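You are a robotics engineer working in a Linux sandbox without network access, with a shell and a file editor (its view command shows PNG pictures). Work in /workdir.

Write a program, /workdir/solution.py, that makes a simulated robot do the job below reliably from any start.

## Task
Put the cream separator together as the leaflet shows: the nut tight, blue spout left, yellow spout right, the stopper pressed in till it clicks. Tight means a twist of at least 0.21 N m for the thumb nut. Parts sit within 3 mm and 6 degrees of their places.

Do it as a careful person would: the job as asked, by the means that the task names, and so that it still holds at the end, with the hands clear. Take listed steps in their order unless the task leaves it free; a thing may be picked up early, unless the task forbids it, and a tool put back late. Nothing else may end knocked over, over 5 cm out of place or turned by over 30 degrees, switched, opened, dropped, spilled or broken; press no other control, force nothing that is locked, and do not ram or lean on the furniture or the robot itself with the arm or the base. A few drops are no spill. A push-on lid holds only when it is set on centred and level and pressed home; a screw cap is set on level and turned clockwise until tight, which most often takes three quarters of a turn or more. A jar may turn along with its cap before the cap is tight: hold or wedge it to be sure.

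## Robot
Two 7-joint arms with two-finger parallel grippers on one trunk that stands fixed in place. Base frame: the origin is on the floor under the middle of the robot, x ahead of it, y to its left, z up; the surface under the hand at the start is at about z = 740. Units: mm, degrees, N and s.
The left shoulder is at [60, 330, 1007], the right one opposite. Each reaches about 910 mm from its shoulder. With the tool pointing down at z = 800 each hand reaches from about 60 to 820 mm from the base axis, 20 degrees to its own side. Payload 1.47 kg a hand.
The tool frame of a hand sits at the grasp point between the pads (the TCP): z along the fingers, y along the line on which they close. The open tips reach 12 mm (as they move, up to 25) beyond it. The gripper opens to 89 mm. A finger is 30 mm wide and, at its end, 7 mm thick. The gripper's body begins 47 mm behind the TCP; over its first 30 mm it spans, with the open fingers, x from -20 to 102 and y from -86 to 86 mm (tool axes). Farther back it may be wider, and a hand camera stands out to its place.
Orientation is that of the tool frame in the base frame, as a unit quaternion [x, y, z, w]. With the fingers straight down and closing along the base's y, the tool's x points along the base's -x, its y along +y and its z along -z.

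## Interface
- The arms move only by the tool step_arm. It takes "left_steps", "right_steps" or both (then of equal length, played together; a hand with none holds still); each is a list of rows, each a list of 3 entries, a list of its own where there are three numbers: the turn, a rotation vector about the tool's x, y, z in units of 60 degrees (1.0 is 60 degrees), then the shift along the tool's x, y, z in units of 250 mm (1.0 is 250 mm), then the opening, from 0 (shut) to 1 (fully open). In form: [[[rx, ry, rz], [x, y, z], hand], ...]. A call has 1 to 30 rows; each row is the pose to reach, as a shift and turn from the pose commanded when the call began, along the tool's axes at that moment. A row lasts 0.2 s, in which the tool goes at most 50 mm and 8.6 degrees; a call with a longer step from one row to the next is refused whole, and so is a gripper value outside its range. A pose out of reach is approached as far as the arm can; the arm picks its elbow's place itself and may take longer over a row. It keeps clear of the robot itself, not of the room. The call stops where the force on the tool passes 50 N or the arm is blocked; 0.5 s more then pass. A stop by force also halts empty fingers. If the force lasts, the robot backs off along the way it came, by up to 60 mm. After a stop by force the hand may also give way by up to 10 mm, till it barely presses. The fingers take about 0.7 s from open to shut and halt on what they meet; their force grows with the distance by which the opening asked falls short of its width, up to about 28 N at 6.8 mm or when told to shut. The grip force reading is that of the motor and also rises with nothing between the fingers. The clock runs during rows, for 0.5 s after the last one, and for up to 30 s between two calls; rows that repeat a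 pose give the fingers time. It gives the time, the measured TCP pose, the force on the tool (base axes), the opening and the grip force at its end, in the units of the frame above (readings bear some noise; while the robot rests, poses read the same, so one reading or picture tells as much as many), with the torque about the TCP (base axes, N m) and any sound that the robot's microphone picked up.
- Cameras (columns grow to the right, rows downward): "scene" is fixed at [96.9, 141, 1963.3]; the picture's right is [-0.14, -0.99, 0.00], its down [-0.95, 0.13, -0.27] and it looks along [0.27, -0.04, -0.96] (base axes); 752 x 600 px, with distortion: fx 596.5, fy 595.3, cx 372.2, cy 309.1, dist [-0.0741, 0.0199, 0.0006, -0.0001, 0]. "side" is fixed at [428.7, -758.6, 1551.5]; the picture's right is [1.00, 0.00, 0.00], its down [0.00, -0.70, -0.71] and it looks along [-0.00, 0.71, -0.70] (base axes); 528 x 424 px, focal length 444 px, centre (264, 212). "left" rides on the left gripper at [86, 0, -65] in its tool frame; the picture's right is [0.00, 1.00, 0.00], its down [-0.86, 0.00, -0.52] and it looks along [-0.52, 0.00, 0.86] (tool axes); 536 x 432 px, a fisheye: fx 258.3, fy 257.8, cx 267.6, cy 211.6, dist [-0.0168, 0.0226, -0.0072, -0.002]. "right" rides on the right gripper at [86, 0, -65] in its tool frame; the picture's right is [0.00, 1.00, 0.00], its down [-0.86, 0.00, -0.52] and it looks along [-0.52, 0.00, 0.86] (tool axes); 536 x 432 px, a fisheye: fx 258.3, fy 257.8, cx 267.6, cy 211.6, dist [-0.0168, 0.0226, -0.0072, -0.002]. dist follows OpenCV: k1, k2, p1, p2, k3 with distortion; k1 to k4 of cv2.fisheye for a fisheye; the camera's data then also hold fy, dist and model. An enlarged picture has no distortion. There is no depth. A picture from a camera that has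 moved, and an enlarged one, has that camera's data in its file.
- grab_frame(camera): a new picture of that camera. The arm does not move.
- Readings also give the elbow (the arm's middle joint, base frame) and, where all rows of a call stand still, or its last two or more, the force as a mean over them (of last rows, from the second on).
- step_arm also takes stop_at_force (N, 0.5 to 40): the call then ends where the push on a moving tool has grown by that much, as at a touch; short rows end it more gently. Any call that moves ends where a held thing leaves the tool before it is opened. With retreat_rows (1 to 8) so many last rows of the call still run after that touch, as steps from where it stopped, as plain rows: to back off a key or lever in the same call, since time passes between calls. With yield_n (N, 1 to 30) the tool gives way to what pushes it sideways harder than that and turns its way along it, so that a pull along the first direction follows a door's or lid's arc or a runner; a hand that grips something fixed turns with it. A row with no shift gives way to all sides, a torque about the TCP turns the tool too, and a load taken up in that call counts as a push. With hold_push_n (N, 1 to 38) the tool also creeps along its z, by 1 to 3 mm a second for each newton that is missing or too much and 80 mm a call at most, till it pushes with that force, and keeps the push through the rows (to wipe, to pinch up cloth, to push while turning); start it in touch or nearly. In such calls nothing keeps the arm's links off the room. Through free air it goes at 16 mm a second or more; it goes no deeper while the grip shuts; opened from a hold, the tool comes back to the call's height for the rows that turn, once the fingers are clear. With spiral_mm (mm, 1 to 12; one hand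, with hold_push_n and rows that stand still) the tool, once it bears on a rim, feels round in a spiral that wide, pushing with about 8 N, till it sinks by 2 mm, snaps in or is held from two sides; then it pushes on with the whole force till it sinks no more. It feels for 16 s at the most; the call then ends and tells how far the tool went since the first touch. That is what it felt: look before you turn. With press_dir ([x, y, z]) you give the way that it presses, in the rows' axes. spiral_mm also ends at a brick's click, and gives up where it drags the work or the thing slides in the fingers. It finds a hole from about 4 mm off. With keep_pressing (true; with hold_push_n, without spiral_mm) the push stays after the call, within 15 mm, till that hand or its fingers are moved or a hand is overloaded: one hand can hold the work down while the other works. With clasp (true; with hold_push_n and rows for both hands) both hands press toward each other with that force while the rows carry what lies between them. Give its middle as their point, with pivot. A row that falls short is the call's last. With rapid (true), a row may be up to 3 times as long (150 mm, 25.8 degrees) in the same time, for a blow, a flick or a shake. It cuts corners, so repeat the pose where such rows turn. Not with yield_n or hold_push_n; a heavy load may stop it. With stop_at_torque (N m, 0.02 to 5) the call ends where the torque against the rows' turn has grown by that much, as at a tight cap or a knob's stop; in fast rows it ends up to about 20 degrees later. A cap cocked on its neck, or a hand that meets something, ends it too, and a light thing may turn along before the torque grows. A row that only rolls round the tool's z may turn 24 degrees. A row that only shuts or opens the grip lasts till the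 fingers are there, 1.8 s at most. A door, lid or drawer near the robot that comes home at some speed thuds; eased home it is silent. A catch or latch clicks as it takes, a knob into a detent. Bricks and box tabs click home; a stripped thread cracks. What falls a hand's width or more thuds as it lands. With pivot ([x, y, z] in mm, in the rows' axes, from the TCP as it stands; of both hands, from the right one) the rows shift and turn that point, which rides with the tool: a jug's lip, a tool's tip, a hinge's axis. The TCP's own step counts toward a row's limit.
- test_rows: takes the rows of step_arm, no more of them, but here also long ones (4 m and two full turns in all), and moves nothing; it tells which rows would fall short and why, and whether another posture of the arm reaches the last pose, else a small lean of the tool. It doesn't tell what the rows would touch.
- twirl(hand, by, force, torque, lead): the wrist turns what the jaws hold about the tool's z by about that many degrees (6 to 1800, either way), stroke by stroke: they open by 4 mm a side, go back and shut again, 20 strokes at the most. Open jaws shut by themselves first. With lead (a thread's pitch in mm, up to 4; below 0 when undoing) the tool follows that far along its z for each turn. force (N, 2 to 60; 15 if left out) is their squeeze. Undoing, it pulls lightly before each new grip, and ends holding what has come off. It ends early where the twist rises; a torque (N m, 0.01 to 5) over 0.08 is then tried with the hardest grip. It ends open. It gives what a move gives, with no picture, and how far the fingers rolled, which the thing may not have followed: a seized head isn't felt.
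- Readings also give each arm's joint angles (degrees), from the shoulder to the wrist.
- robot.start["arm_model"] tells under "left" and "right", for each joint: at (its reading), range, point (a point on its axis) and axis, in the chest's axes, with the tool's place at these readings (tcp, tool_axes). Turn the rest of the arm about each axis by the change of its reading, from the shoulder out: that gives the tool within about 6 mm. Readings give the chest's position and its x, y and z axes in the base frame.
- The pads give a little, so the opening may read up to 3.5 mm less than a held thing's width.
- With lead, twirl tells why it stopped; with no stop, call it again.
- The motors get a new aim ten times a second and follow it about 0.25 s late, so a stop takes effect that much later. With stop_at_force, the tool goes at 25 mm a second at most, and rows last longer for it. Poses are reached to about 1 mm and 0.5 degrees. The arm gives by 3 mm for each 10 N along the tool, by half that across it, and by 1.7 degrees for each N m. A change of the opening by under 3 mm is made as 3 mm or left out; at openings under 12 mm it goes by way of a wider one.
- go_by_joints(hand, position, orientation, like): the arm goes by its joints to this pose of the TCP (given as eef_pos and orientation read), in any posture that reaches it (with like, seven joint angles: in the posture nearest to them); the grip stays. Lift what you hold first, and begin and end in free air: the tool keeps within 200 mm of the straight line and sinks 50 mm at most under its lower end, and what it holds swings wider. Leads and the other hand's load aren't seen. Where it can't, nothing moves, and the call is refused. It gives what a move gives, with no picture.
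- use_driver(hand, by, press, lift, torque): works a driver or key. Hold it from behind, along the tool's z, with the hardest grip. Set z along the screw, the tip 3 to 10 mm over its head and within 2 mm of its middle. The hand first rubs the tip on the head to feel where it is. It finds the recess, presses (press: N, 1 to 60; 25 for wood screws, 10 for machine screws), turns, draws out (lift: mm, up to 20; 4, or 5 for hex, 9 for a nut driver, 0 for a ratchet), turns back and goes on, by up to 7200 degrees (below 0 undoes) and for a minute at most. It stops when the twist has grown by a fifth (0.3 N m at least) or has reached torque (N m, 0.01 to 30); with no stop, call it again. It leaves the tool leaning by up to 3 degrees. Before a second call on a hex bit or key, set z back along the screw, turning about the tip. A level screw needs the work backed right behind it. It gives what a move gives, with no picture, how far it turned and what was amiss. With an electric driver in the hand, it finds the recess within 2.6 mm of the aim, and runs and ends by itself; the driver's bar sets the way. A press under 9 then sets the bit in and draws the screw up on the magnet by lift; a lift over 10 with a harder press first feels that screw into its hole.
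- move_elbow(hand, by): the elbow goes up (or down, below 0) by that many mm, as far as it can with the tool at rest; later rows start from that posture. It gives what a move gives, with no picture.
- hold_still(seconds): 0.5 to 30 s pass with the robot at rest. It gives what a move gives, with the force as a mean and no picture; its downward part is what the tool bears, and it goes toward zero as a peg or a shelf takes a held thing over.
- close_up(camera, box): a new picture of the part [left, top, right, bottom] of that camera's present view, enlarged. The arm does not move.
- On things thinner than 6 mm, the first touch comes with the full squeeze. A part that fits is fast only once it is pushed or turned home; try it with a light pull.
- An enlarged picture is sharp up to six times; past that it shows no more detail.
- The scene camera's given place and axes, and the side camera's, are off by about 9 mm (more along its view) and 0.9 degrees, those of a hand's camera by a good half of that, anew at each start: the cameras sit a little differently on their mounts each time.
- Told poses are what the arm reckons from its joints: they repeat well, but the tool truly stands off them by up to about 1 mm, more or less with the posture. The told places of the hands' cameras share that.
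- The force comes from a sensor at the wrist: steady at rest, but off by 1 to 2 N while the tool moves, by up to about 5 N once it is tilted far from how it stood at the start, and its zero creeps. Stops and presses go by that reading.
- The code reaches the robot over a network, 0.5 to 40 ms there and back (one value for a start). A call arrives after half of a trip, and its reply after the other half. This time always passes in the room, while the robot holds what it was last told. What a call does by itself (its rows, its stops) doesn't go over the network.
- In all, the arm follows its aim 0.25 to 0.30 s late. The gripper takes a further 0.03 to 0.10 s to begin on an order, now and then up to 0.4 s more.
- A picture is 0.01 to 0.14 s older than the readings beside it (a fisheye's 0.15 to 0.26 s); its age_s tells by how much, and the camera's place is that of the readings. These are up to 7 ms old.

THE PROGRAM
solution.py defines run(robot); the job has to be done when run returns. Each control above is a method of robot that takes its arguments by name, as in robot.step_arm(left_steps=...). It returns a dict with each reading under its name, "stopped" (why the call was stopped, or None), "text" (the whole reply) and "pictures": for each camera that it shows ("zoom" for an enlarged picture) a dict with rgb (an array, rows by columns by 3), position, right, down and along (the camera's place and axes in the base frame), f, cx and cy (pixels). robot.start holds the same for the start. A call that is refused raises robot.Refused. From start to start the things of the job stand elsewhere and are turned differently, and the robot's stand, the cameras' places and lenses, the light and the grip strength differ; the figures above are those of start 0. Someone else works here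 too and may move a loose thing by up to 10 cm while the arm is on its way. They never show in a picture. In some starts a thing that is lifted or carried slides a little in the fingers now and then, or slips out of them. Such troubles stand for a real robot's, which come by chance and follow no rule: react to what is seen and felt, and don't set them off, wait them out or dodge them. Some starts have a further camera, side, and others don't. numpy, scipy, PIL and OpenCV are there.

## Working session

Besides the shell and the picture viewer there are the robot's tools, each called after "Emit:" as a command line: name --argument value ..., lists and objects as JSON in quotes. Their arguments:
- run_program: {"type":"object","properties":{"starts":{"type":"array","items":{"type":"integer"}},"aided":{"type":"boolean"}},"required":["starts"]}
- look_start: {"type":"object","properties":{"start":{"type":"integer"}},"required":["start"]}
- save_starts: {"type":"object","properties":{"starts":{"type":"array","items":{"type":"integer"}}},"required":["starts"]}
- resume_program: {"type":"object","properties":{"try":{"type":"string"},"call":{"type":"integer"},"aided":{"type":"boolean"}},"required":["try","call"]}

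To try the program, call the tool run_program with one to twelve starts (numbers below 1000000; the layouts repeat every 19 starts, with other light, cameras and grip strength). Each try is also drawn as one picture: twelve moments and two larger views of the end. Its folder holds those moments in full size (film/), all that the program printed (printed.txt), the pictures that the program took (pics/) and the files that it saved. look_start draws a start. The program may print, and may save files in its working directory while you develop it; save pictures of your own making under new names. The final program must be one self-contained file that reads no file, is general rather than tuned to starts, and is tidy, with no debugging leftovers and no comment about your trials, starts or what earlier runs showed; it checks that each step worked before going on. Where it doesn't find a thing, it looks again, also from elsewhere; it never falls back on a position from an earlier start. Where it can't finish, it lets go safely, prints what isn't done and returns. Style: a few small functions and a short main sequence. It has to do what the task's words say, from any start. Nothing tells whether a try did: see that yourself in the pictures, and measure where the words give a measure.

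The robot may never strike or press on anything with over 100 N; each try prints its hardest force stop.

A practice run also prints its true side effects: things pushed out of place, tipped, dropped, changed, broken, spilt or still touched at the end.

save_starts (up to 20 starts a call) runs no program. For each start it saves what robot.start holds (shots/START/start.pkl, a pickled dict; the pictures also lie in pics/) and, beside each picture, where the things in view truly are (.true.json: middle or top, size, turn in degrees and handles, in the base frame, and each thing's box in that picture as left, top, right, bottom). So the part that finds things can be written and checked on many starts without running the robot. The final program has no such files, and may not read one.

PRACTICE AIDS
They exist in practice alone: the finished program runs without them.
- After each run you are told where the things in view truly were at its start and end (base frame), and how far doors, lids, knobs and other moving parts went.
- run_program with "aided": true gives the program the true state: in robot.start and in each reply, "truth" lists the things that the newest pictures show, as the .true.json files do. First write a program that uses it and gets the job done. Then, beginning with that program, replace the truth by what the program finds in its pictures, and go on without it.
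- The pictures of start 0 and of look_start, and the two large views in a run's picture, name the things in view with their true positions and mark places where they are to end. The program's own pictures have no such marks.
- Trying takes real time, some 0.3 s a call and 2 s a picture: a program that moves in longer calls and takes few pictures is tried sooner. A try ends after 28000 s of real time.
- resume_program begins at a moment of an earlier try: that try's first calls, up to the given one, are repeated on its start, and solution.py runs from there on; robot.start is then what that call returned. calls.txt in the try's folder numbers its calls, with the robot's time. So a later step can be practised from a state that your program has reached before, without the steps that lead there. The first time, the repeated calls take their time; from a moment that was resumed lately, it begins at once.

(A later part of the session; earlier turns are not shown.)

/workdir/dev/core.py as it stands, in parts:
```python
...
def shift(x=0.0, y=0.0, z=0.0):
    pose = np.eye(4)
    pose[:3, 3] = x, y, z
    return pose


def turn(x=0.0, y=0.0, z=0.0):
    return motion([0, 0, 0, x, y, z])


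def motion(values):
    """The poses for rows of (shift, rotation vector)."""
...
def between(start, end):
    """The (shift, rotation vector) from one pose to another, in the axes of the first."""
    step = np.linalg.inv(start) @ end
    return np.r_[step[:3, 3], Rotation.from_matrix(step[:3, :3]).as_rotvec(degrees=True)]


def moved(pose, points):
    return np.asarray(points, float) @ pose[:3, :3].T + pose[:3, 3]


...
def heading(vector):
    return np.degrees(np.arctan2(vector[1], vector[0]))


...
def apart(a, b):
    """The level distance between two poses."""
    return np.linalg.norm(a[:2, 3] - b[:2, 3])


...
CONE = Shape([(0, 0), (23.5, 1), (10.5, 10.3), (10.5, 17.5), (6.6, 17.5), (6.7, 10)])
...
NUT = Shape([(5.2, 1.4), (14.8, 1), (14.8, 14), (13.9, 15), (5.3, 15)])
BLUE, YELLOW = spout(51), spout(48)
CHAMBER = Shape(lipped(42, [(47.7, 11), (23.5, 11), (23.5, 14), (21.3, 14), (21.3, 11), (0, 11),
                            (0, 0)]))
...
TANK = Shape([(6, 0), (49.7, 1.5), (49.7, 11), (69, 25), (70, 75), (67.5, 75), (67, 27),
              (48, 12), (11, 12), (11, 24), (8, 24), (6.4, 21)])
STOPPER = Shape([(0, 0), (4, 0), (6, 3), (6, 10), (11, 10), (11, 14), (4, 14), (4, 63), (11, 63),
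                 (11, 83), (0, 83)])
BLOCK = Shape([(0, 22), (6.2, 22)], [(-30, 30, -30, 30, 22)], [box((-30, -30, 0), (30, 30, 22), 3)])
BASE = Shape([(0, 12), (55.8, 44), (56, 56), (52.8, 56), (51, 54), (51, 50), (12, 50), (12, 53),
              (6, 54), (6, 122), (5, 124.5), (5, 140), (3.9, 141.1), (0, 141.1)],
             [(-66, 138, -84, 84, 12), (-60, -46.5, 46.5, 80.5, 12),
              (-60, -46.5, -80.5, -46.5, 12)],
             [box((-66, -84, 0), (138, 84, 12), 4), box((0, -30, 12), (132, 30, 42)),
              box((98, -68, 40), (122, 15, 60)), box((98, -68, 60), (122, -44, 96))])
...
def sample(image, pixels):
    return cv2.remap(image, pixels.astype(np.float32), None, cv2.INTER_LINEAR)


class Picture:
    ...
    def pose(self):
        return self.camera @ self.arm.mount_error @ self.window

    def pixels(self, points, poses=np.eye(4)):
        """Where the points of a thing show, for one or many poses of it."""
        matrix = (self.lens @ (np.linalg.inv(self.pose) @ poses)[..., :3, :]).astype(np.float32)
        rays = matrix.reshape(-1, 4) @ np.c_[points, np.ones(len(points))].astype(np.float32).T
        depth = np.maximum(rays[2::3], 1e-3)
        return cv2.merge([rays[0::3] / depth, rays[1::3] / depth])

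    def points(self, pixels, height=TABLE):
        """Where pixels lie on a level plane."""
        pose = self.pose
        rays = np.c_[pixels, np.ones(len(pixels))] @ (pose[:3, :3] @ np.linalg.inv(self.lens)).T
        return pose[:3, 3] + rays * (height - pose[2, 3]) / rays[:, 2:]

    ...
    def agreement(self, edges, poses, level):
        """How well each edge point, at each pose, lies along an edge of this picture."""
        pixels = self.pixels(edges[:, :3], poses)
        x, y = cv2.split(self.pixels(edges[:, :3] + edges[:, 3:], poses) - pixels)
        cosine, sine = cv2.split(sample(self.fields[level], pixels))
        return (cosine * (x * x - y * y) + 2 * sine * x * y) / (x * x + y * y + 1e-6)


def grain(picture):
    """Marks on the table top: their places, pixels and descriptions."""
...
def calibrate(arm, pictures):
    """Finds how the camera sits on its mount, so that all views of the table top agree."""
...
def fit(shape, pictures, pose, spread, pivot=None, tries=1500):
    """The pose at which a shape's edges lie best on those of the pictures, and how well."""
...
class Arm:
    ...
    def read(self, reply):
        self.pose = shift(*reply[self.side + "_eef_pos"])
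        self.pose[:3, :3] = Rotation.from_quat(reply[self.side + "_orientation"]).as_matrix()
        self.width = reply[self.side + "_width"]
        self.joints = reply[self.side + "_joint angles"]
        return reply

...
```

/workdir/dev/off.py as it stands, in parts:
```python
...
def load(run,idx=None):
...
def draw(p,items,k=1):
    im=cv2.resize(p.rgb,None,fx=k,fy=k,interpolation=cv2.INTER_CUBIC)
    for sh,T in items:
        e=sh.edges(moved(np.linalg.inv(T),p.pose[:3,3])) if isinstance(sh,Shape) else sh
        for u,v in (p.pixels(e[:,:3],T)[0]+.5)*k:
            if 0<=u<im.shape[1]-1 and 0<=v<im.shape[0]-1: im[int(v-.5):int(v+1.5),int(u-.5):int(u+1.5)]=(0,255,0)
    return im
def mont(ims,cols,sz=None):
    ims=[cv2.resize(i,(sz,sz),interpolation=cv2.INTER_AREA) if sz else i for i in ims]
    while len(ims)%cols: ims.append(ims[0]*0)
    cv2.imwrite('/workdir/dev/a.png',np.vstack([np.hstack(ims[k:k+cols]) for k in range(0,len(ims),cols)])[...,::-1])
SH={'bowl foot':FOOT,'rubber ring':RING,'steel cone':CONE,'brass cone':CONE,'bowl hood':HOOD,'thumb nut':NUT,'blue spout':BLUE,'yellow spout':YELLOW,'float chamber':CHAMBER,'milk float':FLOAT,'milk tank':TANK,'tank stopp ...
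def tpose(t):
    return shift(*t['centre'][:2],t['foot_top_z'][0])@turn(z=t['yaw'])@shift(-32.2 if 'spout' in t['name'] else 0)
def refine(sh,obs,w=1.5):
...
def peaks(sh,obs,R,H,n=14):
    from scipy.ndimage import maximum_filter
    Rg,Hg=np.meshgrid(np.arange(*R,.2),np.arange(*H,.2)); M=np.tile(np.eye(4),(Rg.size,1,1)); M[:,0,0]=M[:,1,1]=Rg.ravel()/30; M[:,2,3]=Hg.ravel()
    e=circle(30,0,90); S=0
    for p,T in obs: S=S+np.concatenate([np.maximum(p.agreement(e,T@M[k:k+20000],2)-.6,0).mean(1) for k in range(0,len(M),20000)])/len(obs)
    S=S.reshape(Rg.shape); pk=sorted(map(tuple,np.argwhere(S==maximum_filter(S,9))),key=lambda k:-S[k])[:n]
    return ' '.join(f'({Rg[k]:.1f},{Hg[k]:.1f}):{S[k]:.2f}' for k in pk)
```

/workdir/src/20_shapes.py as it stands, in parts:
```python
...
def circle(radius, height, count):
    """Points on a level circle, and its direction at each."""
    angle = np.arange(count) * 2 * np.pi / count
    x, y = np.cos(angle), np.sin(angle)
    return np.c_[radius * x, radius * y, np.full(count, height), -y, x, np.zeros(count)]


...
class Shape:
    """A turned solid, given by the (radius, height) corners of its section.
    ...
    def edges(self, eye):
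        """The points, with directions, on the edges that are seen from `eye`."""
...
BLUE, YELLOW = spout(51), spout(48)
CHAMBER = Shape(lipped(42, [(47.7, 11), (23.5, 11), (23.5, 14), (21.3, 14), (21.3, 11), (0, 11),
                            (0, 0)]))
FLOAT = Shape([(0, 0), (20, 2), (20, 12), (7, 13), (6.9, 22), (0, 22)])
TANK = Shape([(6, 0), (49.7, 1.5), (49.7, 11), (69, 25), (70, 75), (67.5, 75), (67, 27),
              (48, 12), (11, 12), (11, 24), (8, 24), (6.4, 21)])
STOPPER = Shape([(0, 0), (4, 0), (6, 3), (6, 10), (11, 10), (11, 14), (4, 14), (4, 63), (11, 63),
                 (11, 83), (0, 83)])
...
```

View /workdir/dev/a.png

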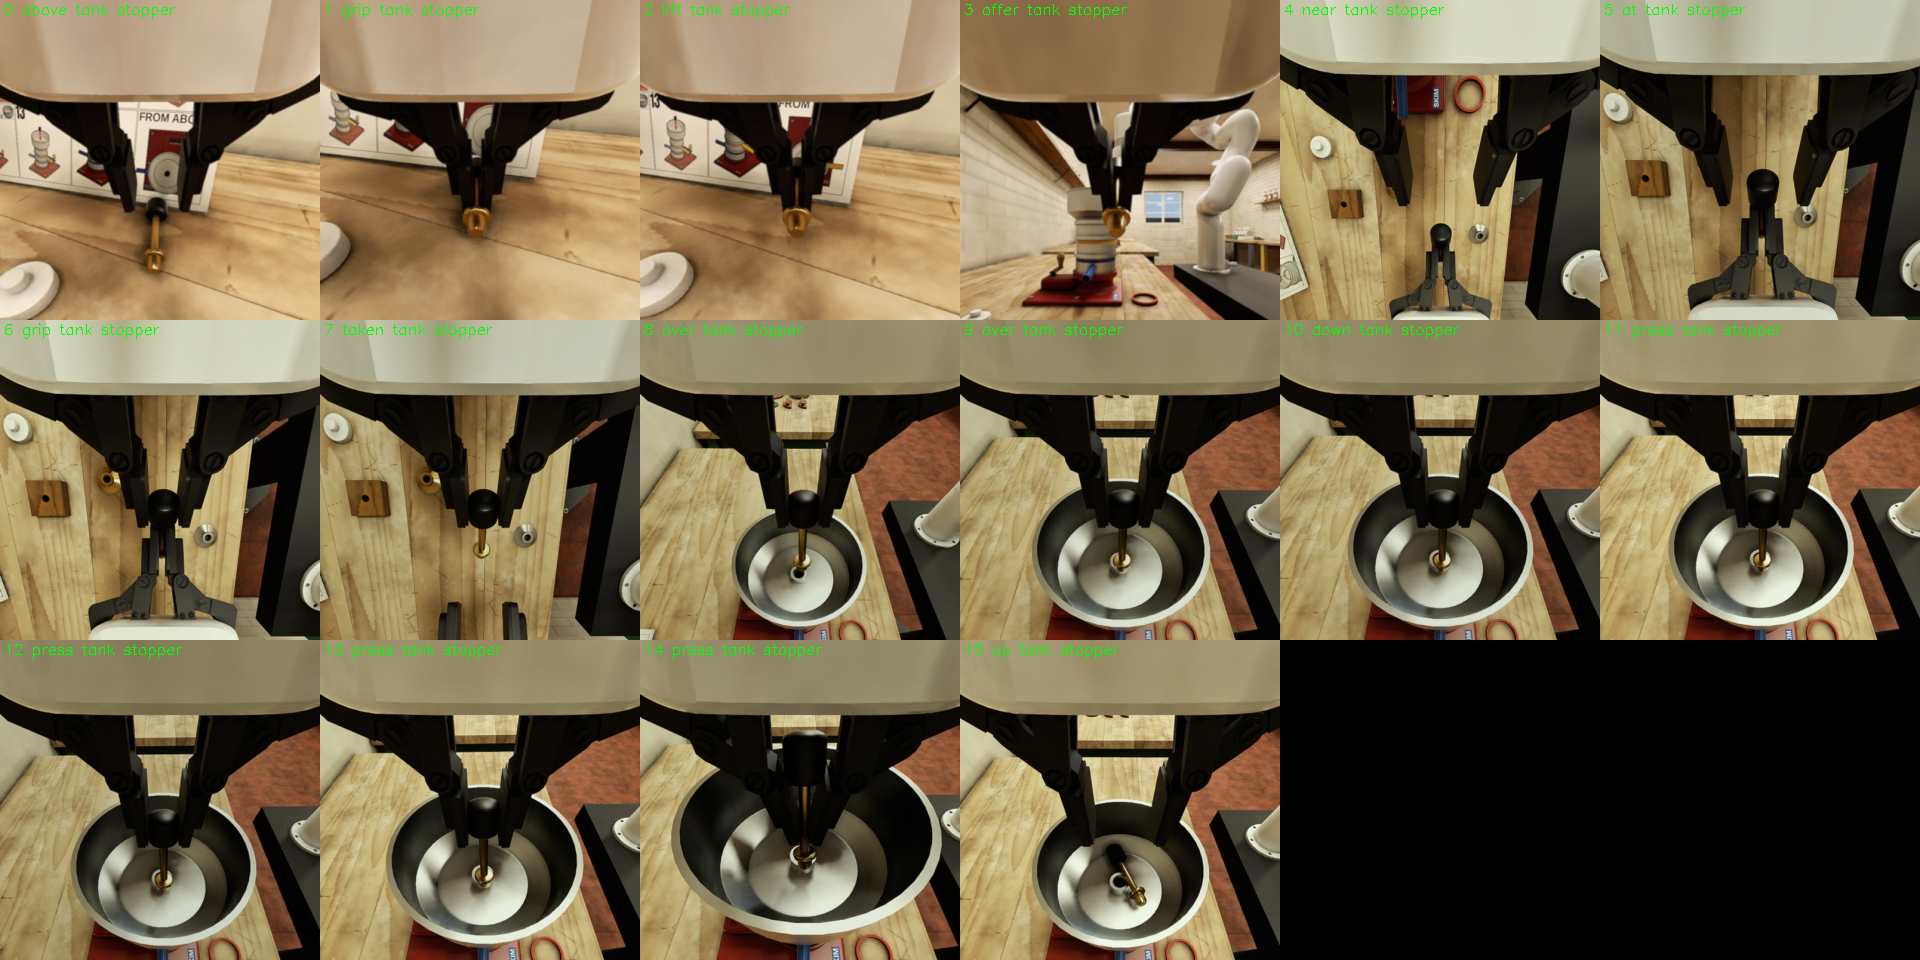

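```bash
cd /workdir && cat > dev/t2.py <<'E'
from off import *
CAL={}; obs=[]
inner=Shape([(47.8,12),(11,12),(11,24),(7.9,24),(6,22),(6,0)])
for run in sorted(glob.glob('/workdir/runs/014*')):
    run=run.split('/')[-1]; A,P=load(run); CAL[run]={}
    for s in A:
        r=calibrate(A[s],[p for p in P if p.arm is A[s]]); print(run[-2:],s[0],between(np.eye(4),A[s].mount_error),len(r),np.median(r).round(2),end=' '); CAL[run][s]=A[s].mount_error
    print()
    t=[t for p in P for t in p.truth if t['name']=='milk tank'][0]
    for p in P:
        T,s=fit(inner,[p],tpose(t),[2,2,0,0,0,0])
        if s>.2: obs.append((p,T))
pickle.dump(CAL,open('cal14.pkl','wb'))
print(len(obs),peaks(TANK,obs,(62,75),(70,79),4),peaks(TANK,obs,(44,72),(6,34),4))
A,P=load('005*',range(74,77)); C=pickle.load(open('cal2.pkl','rb'))
for s in A: A[s].mount_error=C[s]
for v in(75,76):
    T,s=fit(inner,[P[v]],shift(622,-565,740),[4,4,0,0,0,0]); print(T[:3,3],s,peaks(TANK,[(P[v],T)],(62,75),(68,82),3),peaks(TANK,[(P[v],T)],(44,72),(6,34),3),peaks(TANK,[(P[v],T)],(4,14),(6,34),5))
E
cd dev && python t2.py
```

```text
19 l [-0.92 -6.88 -0.96  0.26  0.51 -0.21] 7314 0.24 19 r [ 1.18 -1.12  1.7   0.43  0.28  0.  ] 2762 0.4 
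20 l [ 2.88  0.56  0.48  0.17 -0.23  0.06] 8636 0.24 20 r [-0.35  1.78 -5.9   0.19  0.43 -0.38] 5456 0.29 
25 l [-3.97 -3.61 -8.87  0.15  0.19 -0.08] 7288 0.29 25 r [ 1.78  2.81 -1.59 -0.48  0.01  0.73] 5124 0.31 
27 l [ 2.89  0.47 -2.19 -0.    0.34  0.27] 9224 0.28 27 r [5.4  3.91 2.83 0.08 0.18 0.04] 3536 0.44 
29 l [ 0.24 -4.57  1.72 -0.3   0.33 -0.41] 6834 0.29 29 r [-5.19  4.89  0.78  0.05 -0.42 -0.32] 3114 0.3 
32 l [-8.29  5.37 -9.46 -0.16 -0.18  0.38] 6168 0.29 32 r [-1.06 -3.19  3.54 -0.07 -0.11 -0.13] 3468 0.27 
34 l [-0.43 -2.6   6.71 -0.1  -0.49 -0.01] 7708 0.33 34 r [-0.03  1.16  4.95  0.26  0.89 -0.17] 5564 0.29 
40 l [-1.59 -2.77  4.63 -0.19 -0.3   0.3 ] 10782 0.25 40 r [ 1.51  0.75 -6.04 -0.1  -0.28 -0.02] 7856 0.27 
49 l [5.21 0.92 2.11 0.16 0.15 0.27] 9220 0.24 49 r [-1.38  4.13 -0.89 -0.24  0.17  0.59] 6330 0.23 
16 (67.8,74.6):0.61 (72.2,74.4):0.45 (62.0,70.0):0.02 (62.0,77.6):0.02 (48.4,11.8):0.56 (67.4,24.2):0.53 (66.4,27.2):0.52 (69.6,29.8):0.18
[ 622.15 -565.87  740.  ] 0.78720653 (68.0,74.8):1.25 (72.0,74.8):0.51 (71.0,72.2):0.45 (48.6,11.4):0.86 (66.6,27.2):0.85 (44.8,16.0):0.36 (8.0,23.8):0.88 (6.4,21.0):0.85 (11.0,23.8):0.59 (9.2,26.2):0.53 (8.0,18.6):0.42
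[ 622.45 -566.18  740.  ] 0.6662566 (67.4,77.0):1.06 (71.6,76.4):1.01 (62.6,78.8):0.04 (66.2,28.8):1.41 (48.2,14.0):1.22 (48.4,12.8):1.22 (6.0,23.8):0.93 (8.0,25.4):0.82 (7.2,13.0):0.47 (6.8,33.8):0.43 (11.0,24.8):0.39
```

```bash
cd /workdir && python - <<'E'
s=open('src/20_shapes.py').read()
s=s.replace("""(49.7, 11), (69, 25), (70, 75), (67.5, 75), (67, 27),
              (48, 12), (11, 12),""","""(49.7, 11), (69.5, 26), (72, 75), (67.8, 75), (66.6, 27),
              (48.4, 12), (11, 12),""")
s=s.replace("""[(47.7, 11), (23.5, 11), (23.5, 14), (21.3, 14), (21.3, 11), (0, 11),
                            (0, 0)]""","[(47.7, 12), (24, 12), (24, 16), (21.4, 16), (21.4, 12), (0, 0)]")
open('src/20_shapes.py','w').write(s)
E
cat > dev/t2.py <<'E'
from off import *
for run in sorted(glob.glob('/workdir/runs/014*'))[:5]+['005*']:
    run=run.split('/')[-1]; A,P=load(run)
    for s in A:
        arm=A[s]; pictures=[p for p in P if p and p.arm is arm and p.tag in('run','base','wide')][:12]; pairs=[]
        for (one, a), (other, b) in combinations([(p, grain(p)) for p in pictures], 2):
            same = [(m.queryIdx, m.trainIdx) for m, rival in cv2.BFMatcher().knnMatch(a[2], b[2], k=2) if m.distance < 0.75 * rival.distance and np.linalg.norm(a[0][m.queryIdx] - b[0][m.trainIdx]) < 35]
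            if len(same) > 12:
                first, second = np.transpose(same); pairs.append((one, a[1][first], other, b[1][second]))
        for p in pictures: p.l0=p.lens.copy()
        def mis(x,k):
            arm.mount_error=motion(x[:6]); z=740+(x[6] if k=='z' else 0)
            for p in pictures:
                p.lens=p.l0.copy()
                if k=='f': p.lens[[0,1],[0,1]]*=1+x[6]/100
            return np.concatenate([(p.points(a,z)-q.points(b,z))[:,:2].ravel() for p,a,q,b in pairs])
        o=run[-2:]+s[0]
        for k in 'nfz':
            x=np.zeros(7)
            for t in(5,1.5,.5): r=least_squares(mis,x,loss='cauchy',f_scale=t,args=(k,)); x=r.x
            o+=f' {k} {x[[2,6]]} {np.median(abs(r.fun)):.3f}'
        print(o)
E
cd dev && python t2.py
```

```text
19l n [-0.96  0.  ] 0.242 f [-0.77 -0.06] 0.242 z [-20.37  20.02] 0.232
19r n [1.7 0. ] 0.404 f [ 2.41 -0.2 ] 0.403 z [-39.76  42.75] 0.375
20l n [0.48 0.  ] 0.243 f [ 0.57 -0.03] 0.243 z [ 17.99 -18.2 ] 0.230
20r n [-5.9  0. ] 0.290 f [-5.12 -0.2 ] 0.282 z [-14.32   8.69] 0.285
25l n [-8.87  0.  ] 0.287 f [-7.82 -0.29] 0.277 z [  7.02 -16.43] 0.279
25r n [-1.59  0.  ] 0.307 f [-2.06  0.13] 0.307 z [ 5.2  -6.99] 0.305
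27l n [-2.19  0.  ] 0.278 f [-3.45  0.38] 0.267 z [ 12.84 -15.57] 0.277
27r n [2.83 0.  ] 0.439 f [ 2.98 -0.04] 0.439 z [-33.74  38.12] 0.402
29l n [1.72 0.  ] 0.293 f [ 1.76 -0.01] 0.294 z [-14.17  16.46] 0.287
29r n [0.78 0.  ] 0.300 f [ 1.42 -0.18] 0.296 z [-9.87 11.05] 0.299
5*l n [-5.24  0.  ] 0.342 f [-5.32  0.04] 0.341 z [-4.93 -0.38] 0.337
5*r n [0.74 0.  ] 0.314 f [0.25 0.15] 0.312 z [ 1.46 -0.71] 0.282
```

```bash
cd /workdir && cat > src/40_find.py <<'E'
# ---------------------------------------------------------- finding things

@dataclass(eq=False)
class Thing:
    shape: Shape
    pose: np.ndarray
    score: float
    name: str = ""

    @property
    def middle(self):
        return moved(self.pose, (0, 0, self.shape.height / 2))

    @property
    def skin(self):
        return moved(self.pose, self.shape.skin)


def summits(votes, count, floor):
    """The (column, row) of the highest local maxima."""
    rows, columns = np.nonzero((votes >= cv2.dilate(votes, np.ones((15, 15)))) & (votes > floor))
    return np.c_[columns, rows][np.argsort(-votes[rows, columns])[:count]]


def find_upright(shape, pictures, count, turned=0.0):
    """The likeliest places of a shape that stands on the table."""
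    rims = Shape(shape.section).edges(np.array([0, 0, 600.0]))
    rims = np.random.default_rng(0).permutation(rims)[:100]
    guesses = []
    for picture in pictures:
        v, u = np.mgrid[:picture.rgb.shape[0]:2, :picture.rgb.shape[1]:2]
        poses = np.tile(np.eye(4), (u.size, 1, 1))
        poses[:, :3, 3] = picture.points(np.c_[u.ravel(), v.ravel()])
        votes = np.concatenate([picture.agreement(rims, some, 1).mean(axis=1)
                                for some in np.array_split(poses, 60)]).reshape(u.shape)
        for column, row in summits(votes, count, 0.15):
            guess = poses[row * u.shape[1] + column]
            if all(apart(guess, other) > 3 for other in guesses):
                guesses.append(guess)
    return [Thing(shape, *fit(shape, pictures, guess, (4, 4, 0, 0, 0, turned),
                              tries=1000 if turned else 150)) for guess in guesses]


E
cat > dev/t3.py <<'E'
from off import *
CAL=pickle.load(open('cal14.pkl','rb')); R={}
for run in list(CAL):
    A,P=load(run)
    for s in A: A[s].mount_error=CAL[run][s]
    TT={(t['name'],tuple(t['centre'])):t for p in P for t in p.truth}.values()
    V=[P[k] for k in(0,1,2,3,4,8,9,10,11)]; t0=time.time()
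    b=max(find_upright(BASE,P[:1],2,30),key=lambda t:t.score); o=f'{run[-2:]} base {b.pose[:2,3]} {heading(b.pose[:3,0]):.1f} {b.score:.2f}\n '
    for n in('bowl foot','rubber ring','steel cone','bowl hood','thumb nut','blue spout','float chamber','milk float','milk tank','tap block'):
        sh=SH[n]; C=find_upright(sh,V,5 if sh in(CONE,BLOCK) else 2,45*(sh is BLOCK)); good=[];bad=[(0,'')];oth=[(0,'')]
        mine=[t for t in TT if SH.get(t['name']) is sh or (sh is BLUE and 'spout' in t['name'])]
        for t in mine: good.append(max([(c.score,apart(c.pose,tpose(t))) for c in C if apart(c.pose,tpose(t))<4]+[(0,9)]))
        for c in C:
            if any(apart(c.pose,tpose(t))<25 for t in mine): continue
            near=[t['name'] for t in TT if apart(c.pose,tpose(t))<SH.get(t['name'],NUT).radius+15]
            (oth if near else bad).append((c.score,near[0][-4:] if near else 'base' if apart(c.pose,b.pose)<90 else c.pose[:2,3].round().astype(int).tolist()))
        f=lambda L:'%.2f%s'%max(L,key=lambda a:a[0])
        o+=f' {n[-4:]} {min(good)[0]:.2f}/{f(oth)}/{f(bad)}'.replace(', ',',')
    print(o,round(time.time()-t0))
E
cd dev && python t3.py
```

```text
19 base [430.08  99.46] -0.0 0.79
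  foot 1.08/0.22cone/0.14[210,-266] ring 0.70/0.70foot/0.20[682,306] cone 0.97/0.57loat/0.41[782,488] hood 0.88/0.34pout/0.17[332,-198]  nut 1.20/0.58hood/0.43[655,100] pout 0.41/0.21mber/0.18base mber 0.47/0.23pout/0.13base loat 1.37/0.41tank/0.30[332,-347] tank 1.14/0.16cone/0.08[640,171] lock 1.45/0.52cone/0.35[213,-266] 16
20 base [530.85   0.26] 0.3 0.80
  foot 1.00/0.24tank/0.18[167,-434] ring 0.69/0.54foot/0.23[368,-553] cone 1.15/0.49tank/0.34[659,73] hood 1.48/0.39tank/0.23[231,-397]  nut 0.96/0.57tank/0.54[647,-42] pout 0.40/0.19mber/0.16base mber 0.42/0.24pout/0.13base loat 0.88/0.50 nut/0.32[189,-442] tank 1.17/0.07pout/0.09[212,320] lock 1.16/0.47cone/0.41[98,286] 16
25 base [429.8   50.52] -0.1 0.77
  foot 1.07/0.25cone/0.16[816,248] ring 0.66/0.79foot/0.20[524,264] cone 1.03/0.55foot/0.40[850,491] hood 1.71/0.33foot/0.19[539,3]  nut 1.24/0.88hood/0.29[551,-13] pout 0.44/0.16tank/0.15[583,-575] mber 0.45/0.25pout/0.20[578,-580] loat 0.93/0.51 nut/0.30[848,490] tank 1.34/0.15foot/0.09[803,160] lock 1.32/0.65cone/0.55[933,145] 15
27 base [481.61 -49.82] 0.5 0.78
  foot 0.78/0.48cone/0.17[345,-325] ring 0.56/0.54foot/0.25[419,-645] cone 1.24/0.58loat/0.30[608,24] hood 1.23/0.27tank/0.21[514,-694]  nut 1.16/0.46loat/0.43[614,222] pout 0.37/0.14tank/0.16base mber 0.00/0.23pout/0.11base loat 1.53/0.57cone/0.22[644,-217] tank 1.19/0.20cone/0.05base lock 1.38/0.69cone/0.39[698,-350] 16
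29 base [479.82  -0.67] 0.1 0.81
  foot 0.98/0.41ring/0.18[882,269] ring 0.80/0.56foot/0.19[520,-594] cone 1.19/0.47loat/0.25[615,108] hood 1.45/0.28foot/0.13[690,-124]  nut 1.12/1.26hood/0.39[615,103] pout 0.41/0.12tank/0.10[765,373] mber 0.52/0.21pout/0.16base loat 1.44/0.50tank/0.30base tank 1.30/0.20cone/0.09base lock 1.53/0.69hood/0.55[914,142] 16
32 base [429.77  99.83] -0.1 0.71
  foot 0.55/0.33cone/0.14[514,-169] ring 0.00/0.38foot/0.19[735,306] cone 0.96/0.45loat/0.32[557,172] hood 1.11/0.37 nut/0.18[542,45]  nut 1.21/0.79hood/0.31[824,527] pout 0.43/0.17mber/0.10[396,329] mber 0.40/0.27pout/0.08[758,368] loat 1.22/0.46tank/0.28[556,171] tank 1.05/0.22cone/0.07[827,405] lock 1.05/0.41cone/0.45[478,-488] 15
34 base [429.57 -99.31] 0.8 0.60
  foot 0.84/0.50cone/0.13[855,224] ring 0.62/0.51foot/0.16[805,397] cone 1.01/0.50loat/0.33[730,396] hood 1.14/0.46foot/0.28[838,363]  nut 1.01/0.58hood/0.61[812,390] pout 0.42/0.21mber/0.11[757,47] mber 0.51/0.21pout/0.12[755,383] loat 1.34/0.49 nut/0.27[555,-29] tank 1.21/0.19cone/0.13[748,28] lock 1.23/0.61cone/0.37[852,445] 15
40 base [479.24 -99.18] 0.5 0.62
  foot 0.98/0.33cone/0.16[170,-459] ring 0.56/0.42foot/0.23[402,-691] cone 1.13/0.58loat/0.35[506,-771] hood 1.63/0.28pout/0.06[609,-48]  nut 1.10/1.38hood/0.25[579,-131] pout 0.36/0.14mber/0.15base mber 0.39/0.26pout/0.11base loat 1.52/0.53cone/0.24[218,-384] tank 1.17/0.14pout/0.04base lock 1.40/0.62hood/0.38[699,-415] 15
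49 base [578.98 -49.98] 0.5 0.70
  foot 1.11/0.23cone/0.00 ring 0.66/0.65foot/0.18[405,-563] cone 1.05/0.55loat/0.32[707,21] hood 1.21/0.28tank/0.23[693,-104]  nut 1.00/0.38hood/0.55[701,-104] pout 0.46/0.18mber/0.15base mber 0.37/0.23pout/0.10base loat 1.35/0.39cone/0.17[218,-288] tank 0.92/0.18cone/0.09[298,-537] lock 0.00/0.48cone/0.37[791,-359] 16
```

```bash
cd /workdir && cat > dev/t1.py <<'E'
from off import *
C=pickle.load(open('cal2.pkl','rb')); ims=[]; obs=[]
A,P=load('005*',(27,28,29))
for s in A: A[s].mount_error=C[s]
g=max((fit(STOPPER,[P[27],P[28]],shift(741,-15,750)@turn(z=h)@turn(y=90)@shift(z=-41.5),(4,4,2,0,4,10),shift(741,-15,750)@turn(z=h)) for h in range(-20,30,10)),key=lambda a:a[1]); print(g)
for v in(27,28):
    T,s=fit(STOPPER,[P[v]],g[0],(1,1,0,0,0,1)); obs.append((P[v],T)); ims.append(draw(P[v],[(STOPPER,T)],2)[200:960,160:920]); print(s)
print(refine(STOPPER,obs,2.5))
# meridian section
p,T=obs[1]; X,Z=np.meshgrid(np.arange(-47.5,47.5,.125),np.arange(90,-5,-.125)); im=np.concatenate([sample(p.rgb,p.pixels(np.c_[0*x,x,z],T)) for x,z in zip(X,Z)])
for z in range(0,90,5):
    for x in range(-15,16,5): cv2.circle(im,(int((x+47.5)*8),int((90-z)*8)),1+(z%10==0),(0,255,0),-1)
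ims[0]=im
CAL=pickle.load(open('cal14.pkl','rb')); A,P=load('014_start27')
for s in A: A[s].mount_error=CAL['014_start27'][s]
C=find_upright(CHAMBER,P[8:12],2); print([(c.pose[:2,3],round(float(c.score),2)) for c in C]); ims.append(draw(P[11],[(CHAMBER,c.pose) for c in C]))
mont(ims,3,640)
E
cd dev && python t1.py
```

```text
(array([[ -0.06,  -0.33,   0.94, 704.93],
       [ -0.02,   0.94,   0.33, -27.15],
       [ -1.  ,   0.  ,  -0.06, 751.43],
       [  0.  ,   0.  ,   0.  ,   1.  ]]), np.float32(0.27624673))
0.35110474
0.17835319
(4,0)-0.1>(1.6,-2.4)0.3 (6,3)0.1>(5.3,3.9)0.3 (6,10)0.2>(4.7,7.8)0.3 (11,10)-0.0>(8.6,7.5)0.2 (11,14)0.1>(10.7,14.4)0.1 (4,63)0.3>(2.2,64.6)0.4 (11,63)0.7>(11.0,62.9)0.7 (11,83)0.6>(10.3,84.9)0.6
[(array([ 626.53, -331.78]), 0.19), (array([ 413.82, -255.59]), 0.11), (array([ 627.24, -330.44]), 0.18), (array([479.45, -45.18]), 0.14), (array([ 626.62, -331.19]), 0.19), (array([ 516.46, -441.13]), 0.06), (array([ 403.82, -262.32]), 0.23), (array([ 629.62, -330.12]), 0.17)]
```

View /workdir/dev/a.png

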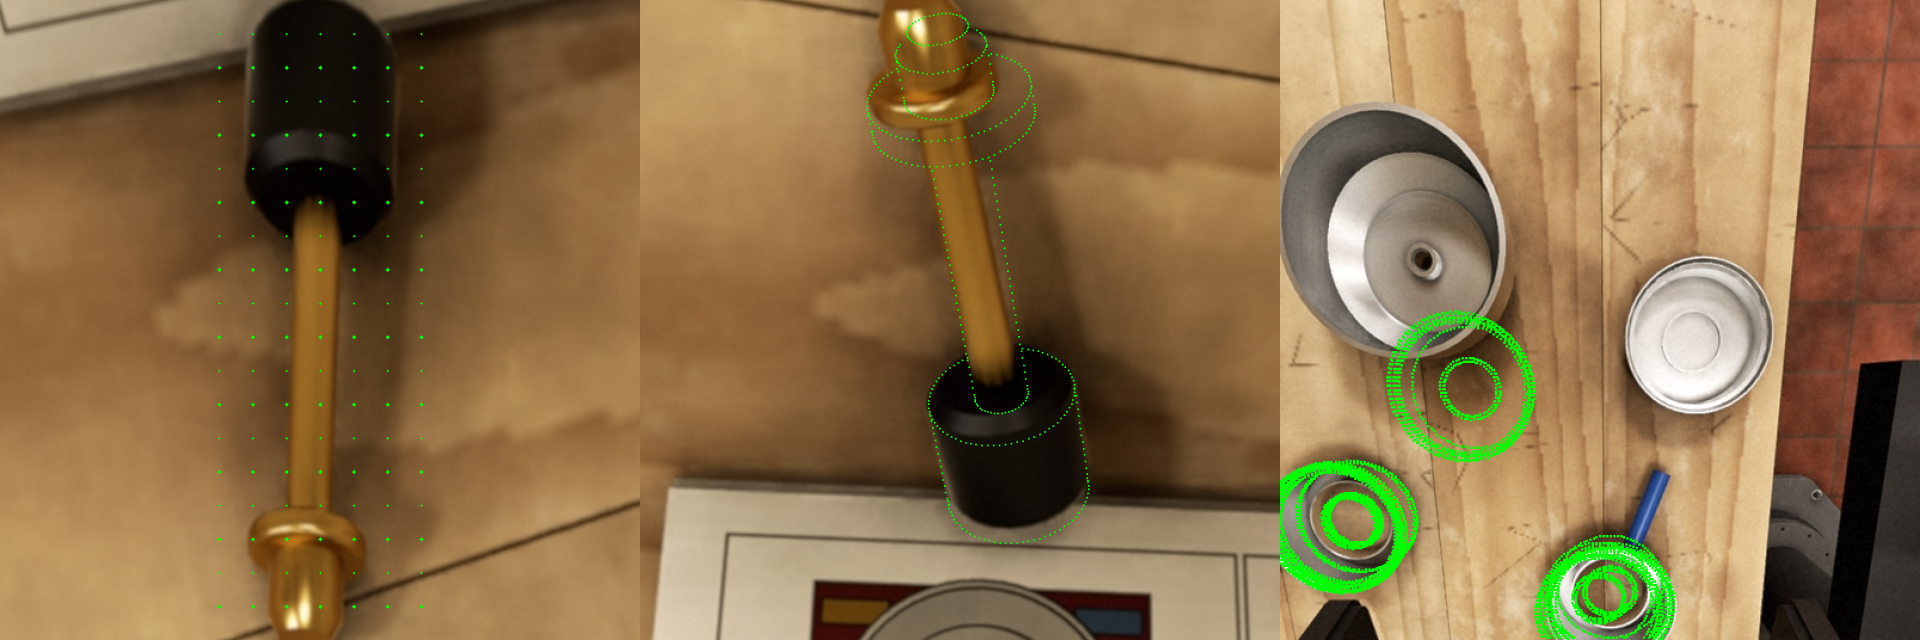

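```bash
cd /workdir && python - <<'E'
s=open('src/20_shapes.py').read()
a=s.index('STOPPER ='); b=s.index('BLOCK =')
s=s[:a]+'''STOPPER = Shape([(0, 0), (3, 0), (5.6, 4), (5.6, 11), (8.7, 12.5), (3.4, 14), (3.4, 65), (9, 65),
                 (11, 67), (11, 81), (9, 83), (0, 83)])
'''+s[b:]
open('src/20_shapes.py','w').write(s)
E
cat > dev/t1.py <<'E'
from off import *
C=pickle.load(open('cal2.pkl','rb')); ims=[]; obs=[]
A,P=load('005*',(27,28,29))
for s in A: A[s].mount_error=C[s]
g=max((fit(STOPPER,[P[27],P[28]],shift(741,-15,750)@turn(z=h)@turn(y=87.6)@shift(z=-41.5),(3,3,0,0,0,10),shift(741,-15,750)@turn(z=h)) for h in range(-20,30,10)),key=lambda a:a[1]); print(moved(g[0],(0,0,41.5)),g[1])
for v in(27,28):
    T,s=fit(STOPPER,[P[v]],g[0],(1,1,0,0,0,1)); obs.append((P[v],T)); ims.append(draw(P[v],[(STOPPER,T)],2)[100:860,160:920]); print(s)
print(refine(STOPPER,obs,1.5))
A,P=load('008*',(0,7,8))
for s in A: A[s].mount_error=C[s]
for v in (7,8):
    p=P[v]; T,s=fit(STOPPER,[p],p.hand@shift(z=92)@turn(x=180),(4,2,5,2,8,0),p.hand@shift(z=18)); print(s,between(p.hand@turn(x=180),T),moved(T,(0,0,41.5)),[(t['centre'],t['tilt']) for t in p.truth if 'stop' in t['name']]); ims.append(draw(p,[(STOPPER,T)],3)[300:900,500:1100])
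mont(ims,4,480)
E
cd dev && python t1.py
```

```text
[739.49 -15.41 750.  ] 0.22627378
0.24746883
0.2715534
(3,0)0.3>(3.9,0.8)0.6 (5.6,4)0.3>(5.4,3.9)0.4 (5.6,11)0.1>(4.6,11.9)0.3 (8.7,12.5)0.4>(8.3,11.9)0.7 (3.4,65)0.3>(3.2,65.5)0.5 (9,65)-0.1>(10.5,64.2)0.7 (11,67)0.1>(10.4,65.5)0.4 (11,81)0.3>(10.3,81.0)1.0 (9,83)-0.0>(9.1,82.0)1.5
0.83912265 [ -2.17  -0.86 -91.38  -0.98   4.78   0.  ] [420.02 198.33 924.38] [([420.0, 198.0, 922.0], 43)]
0.840585 [ 10.21   0.19 -91.3    0.48  -4.81  -0.  ] [ 479.45  -93.39 1030.52] [([479.0, -94.0, 1029.0], 11)]
```

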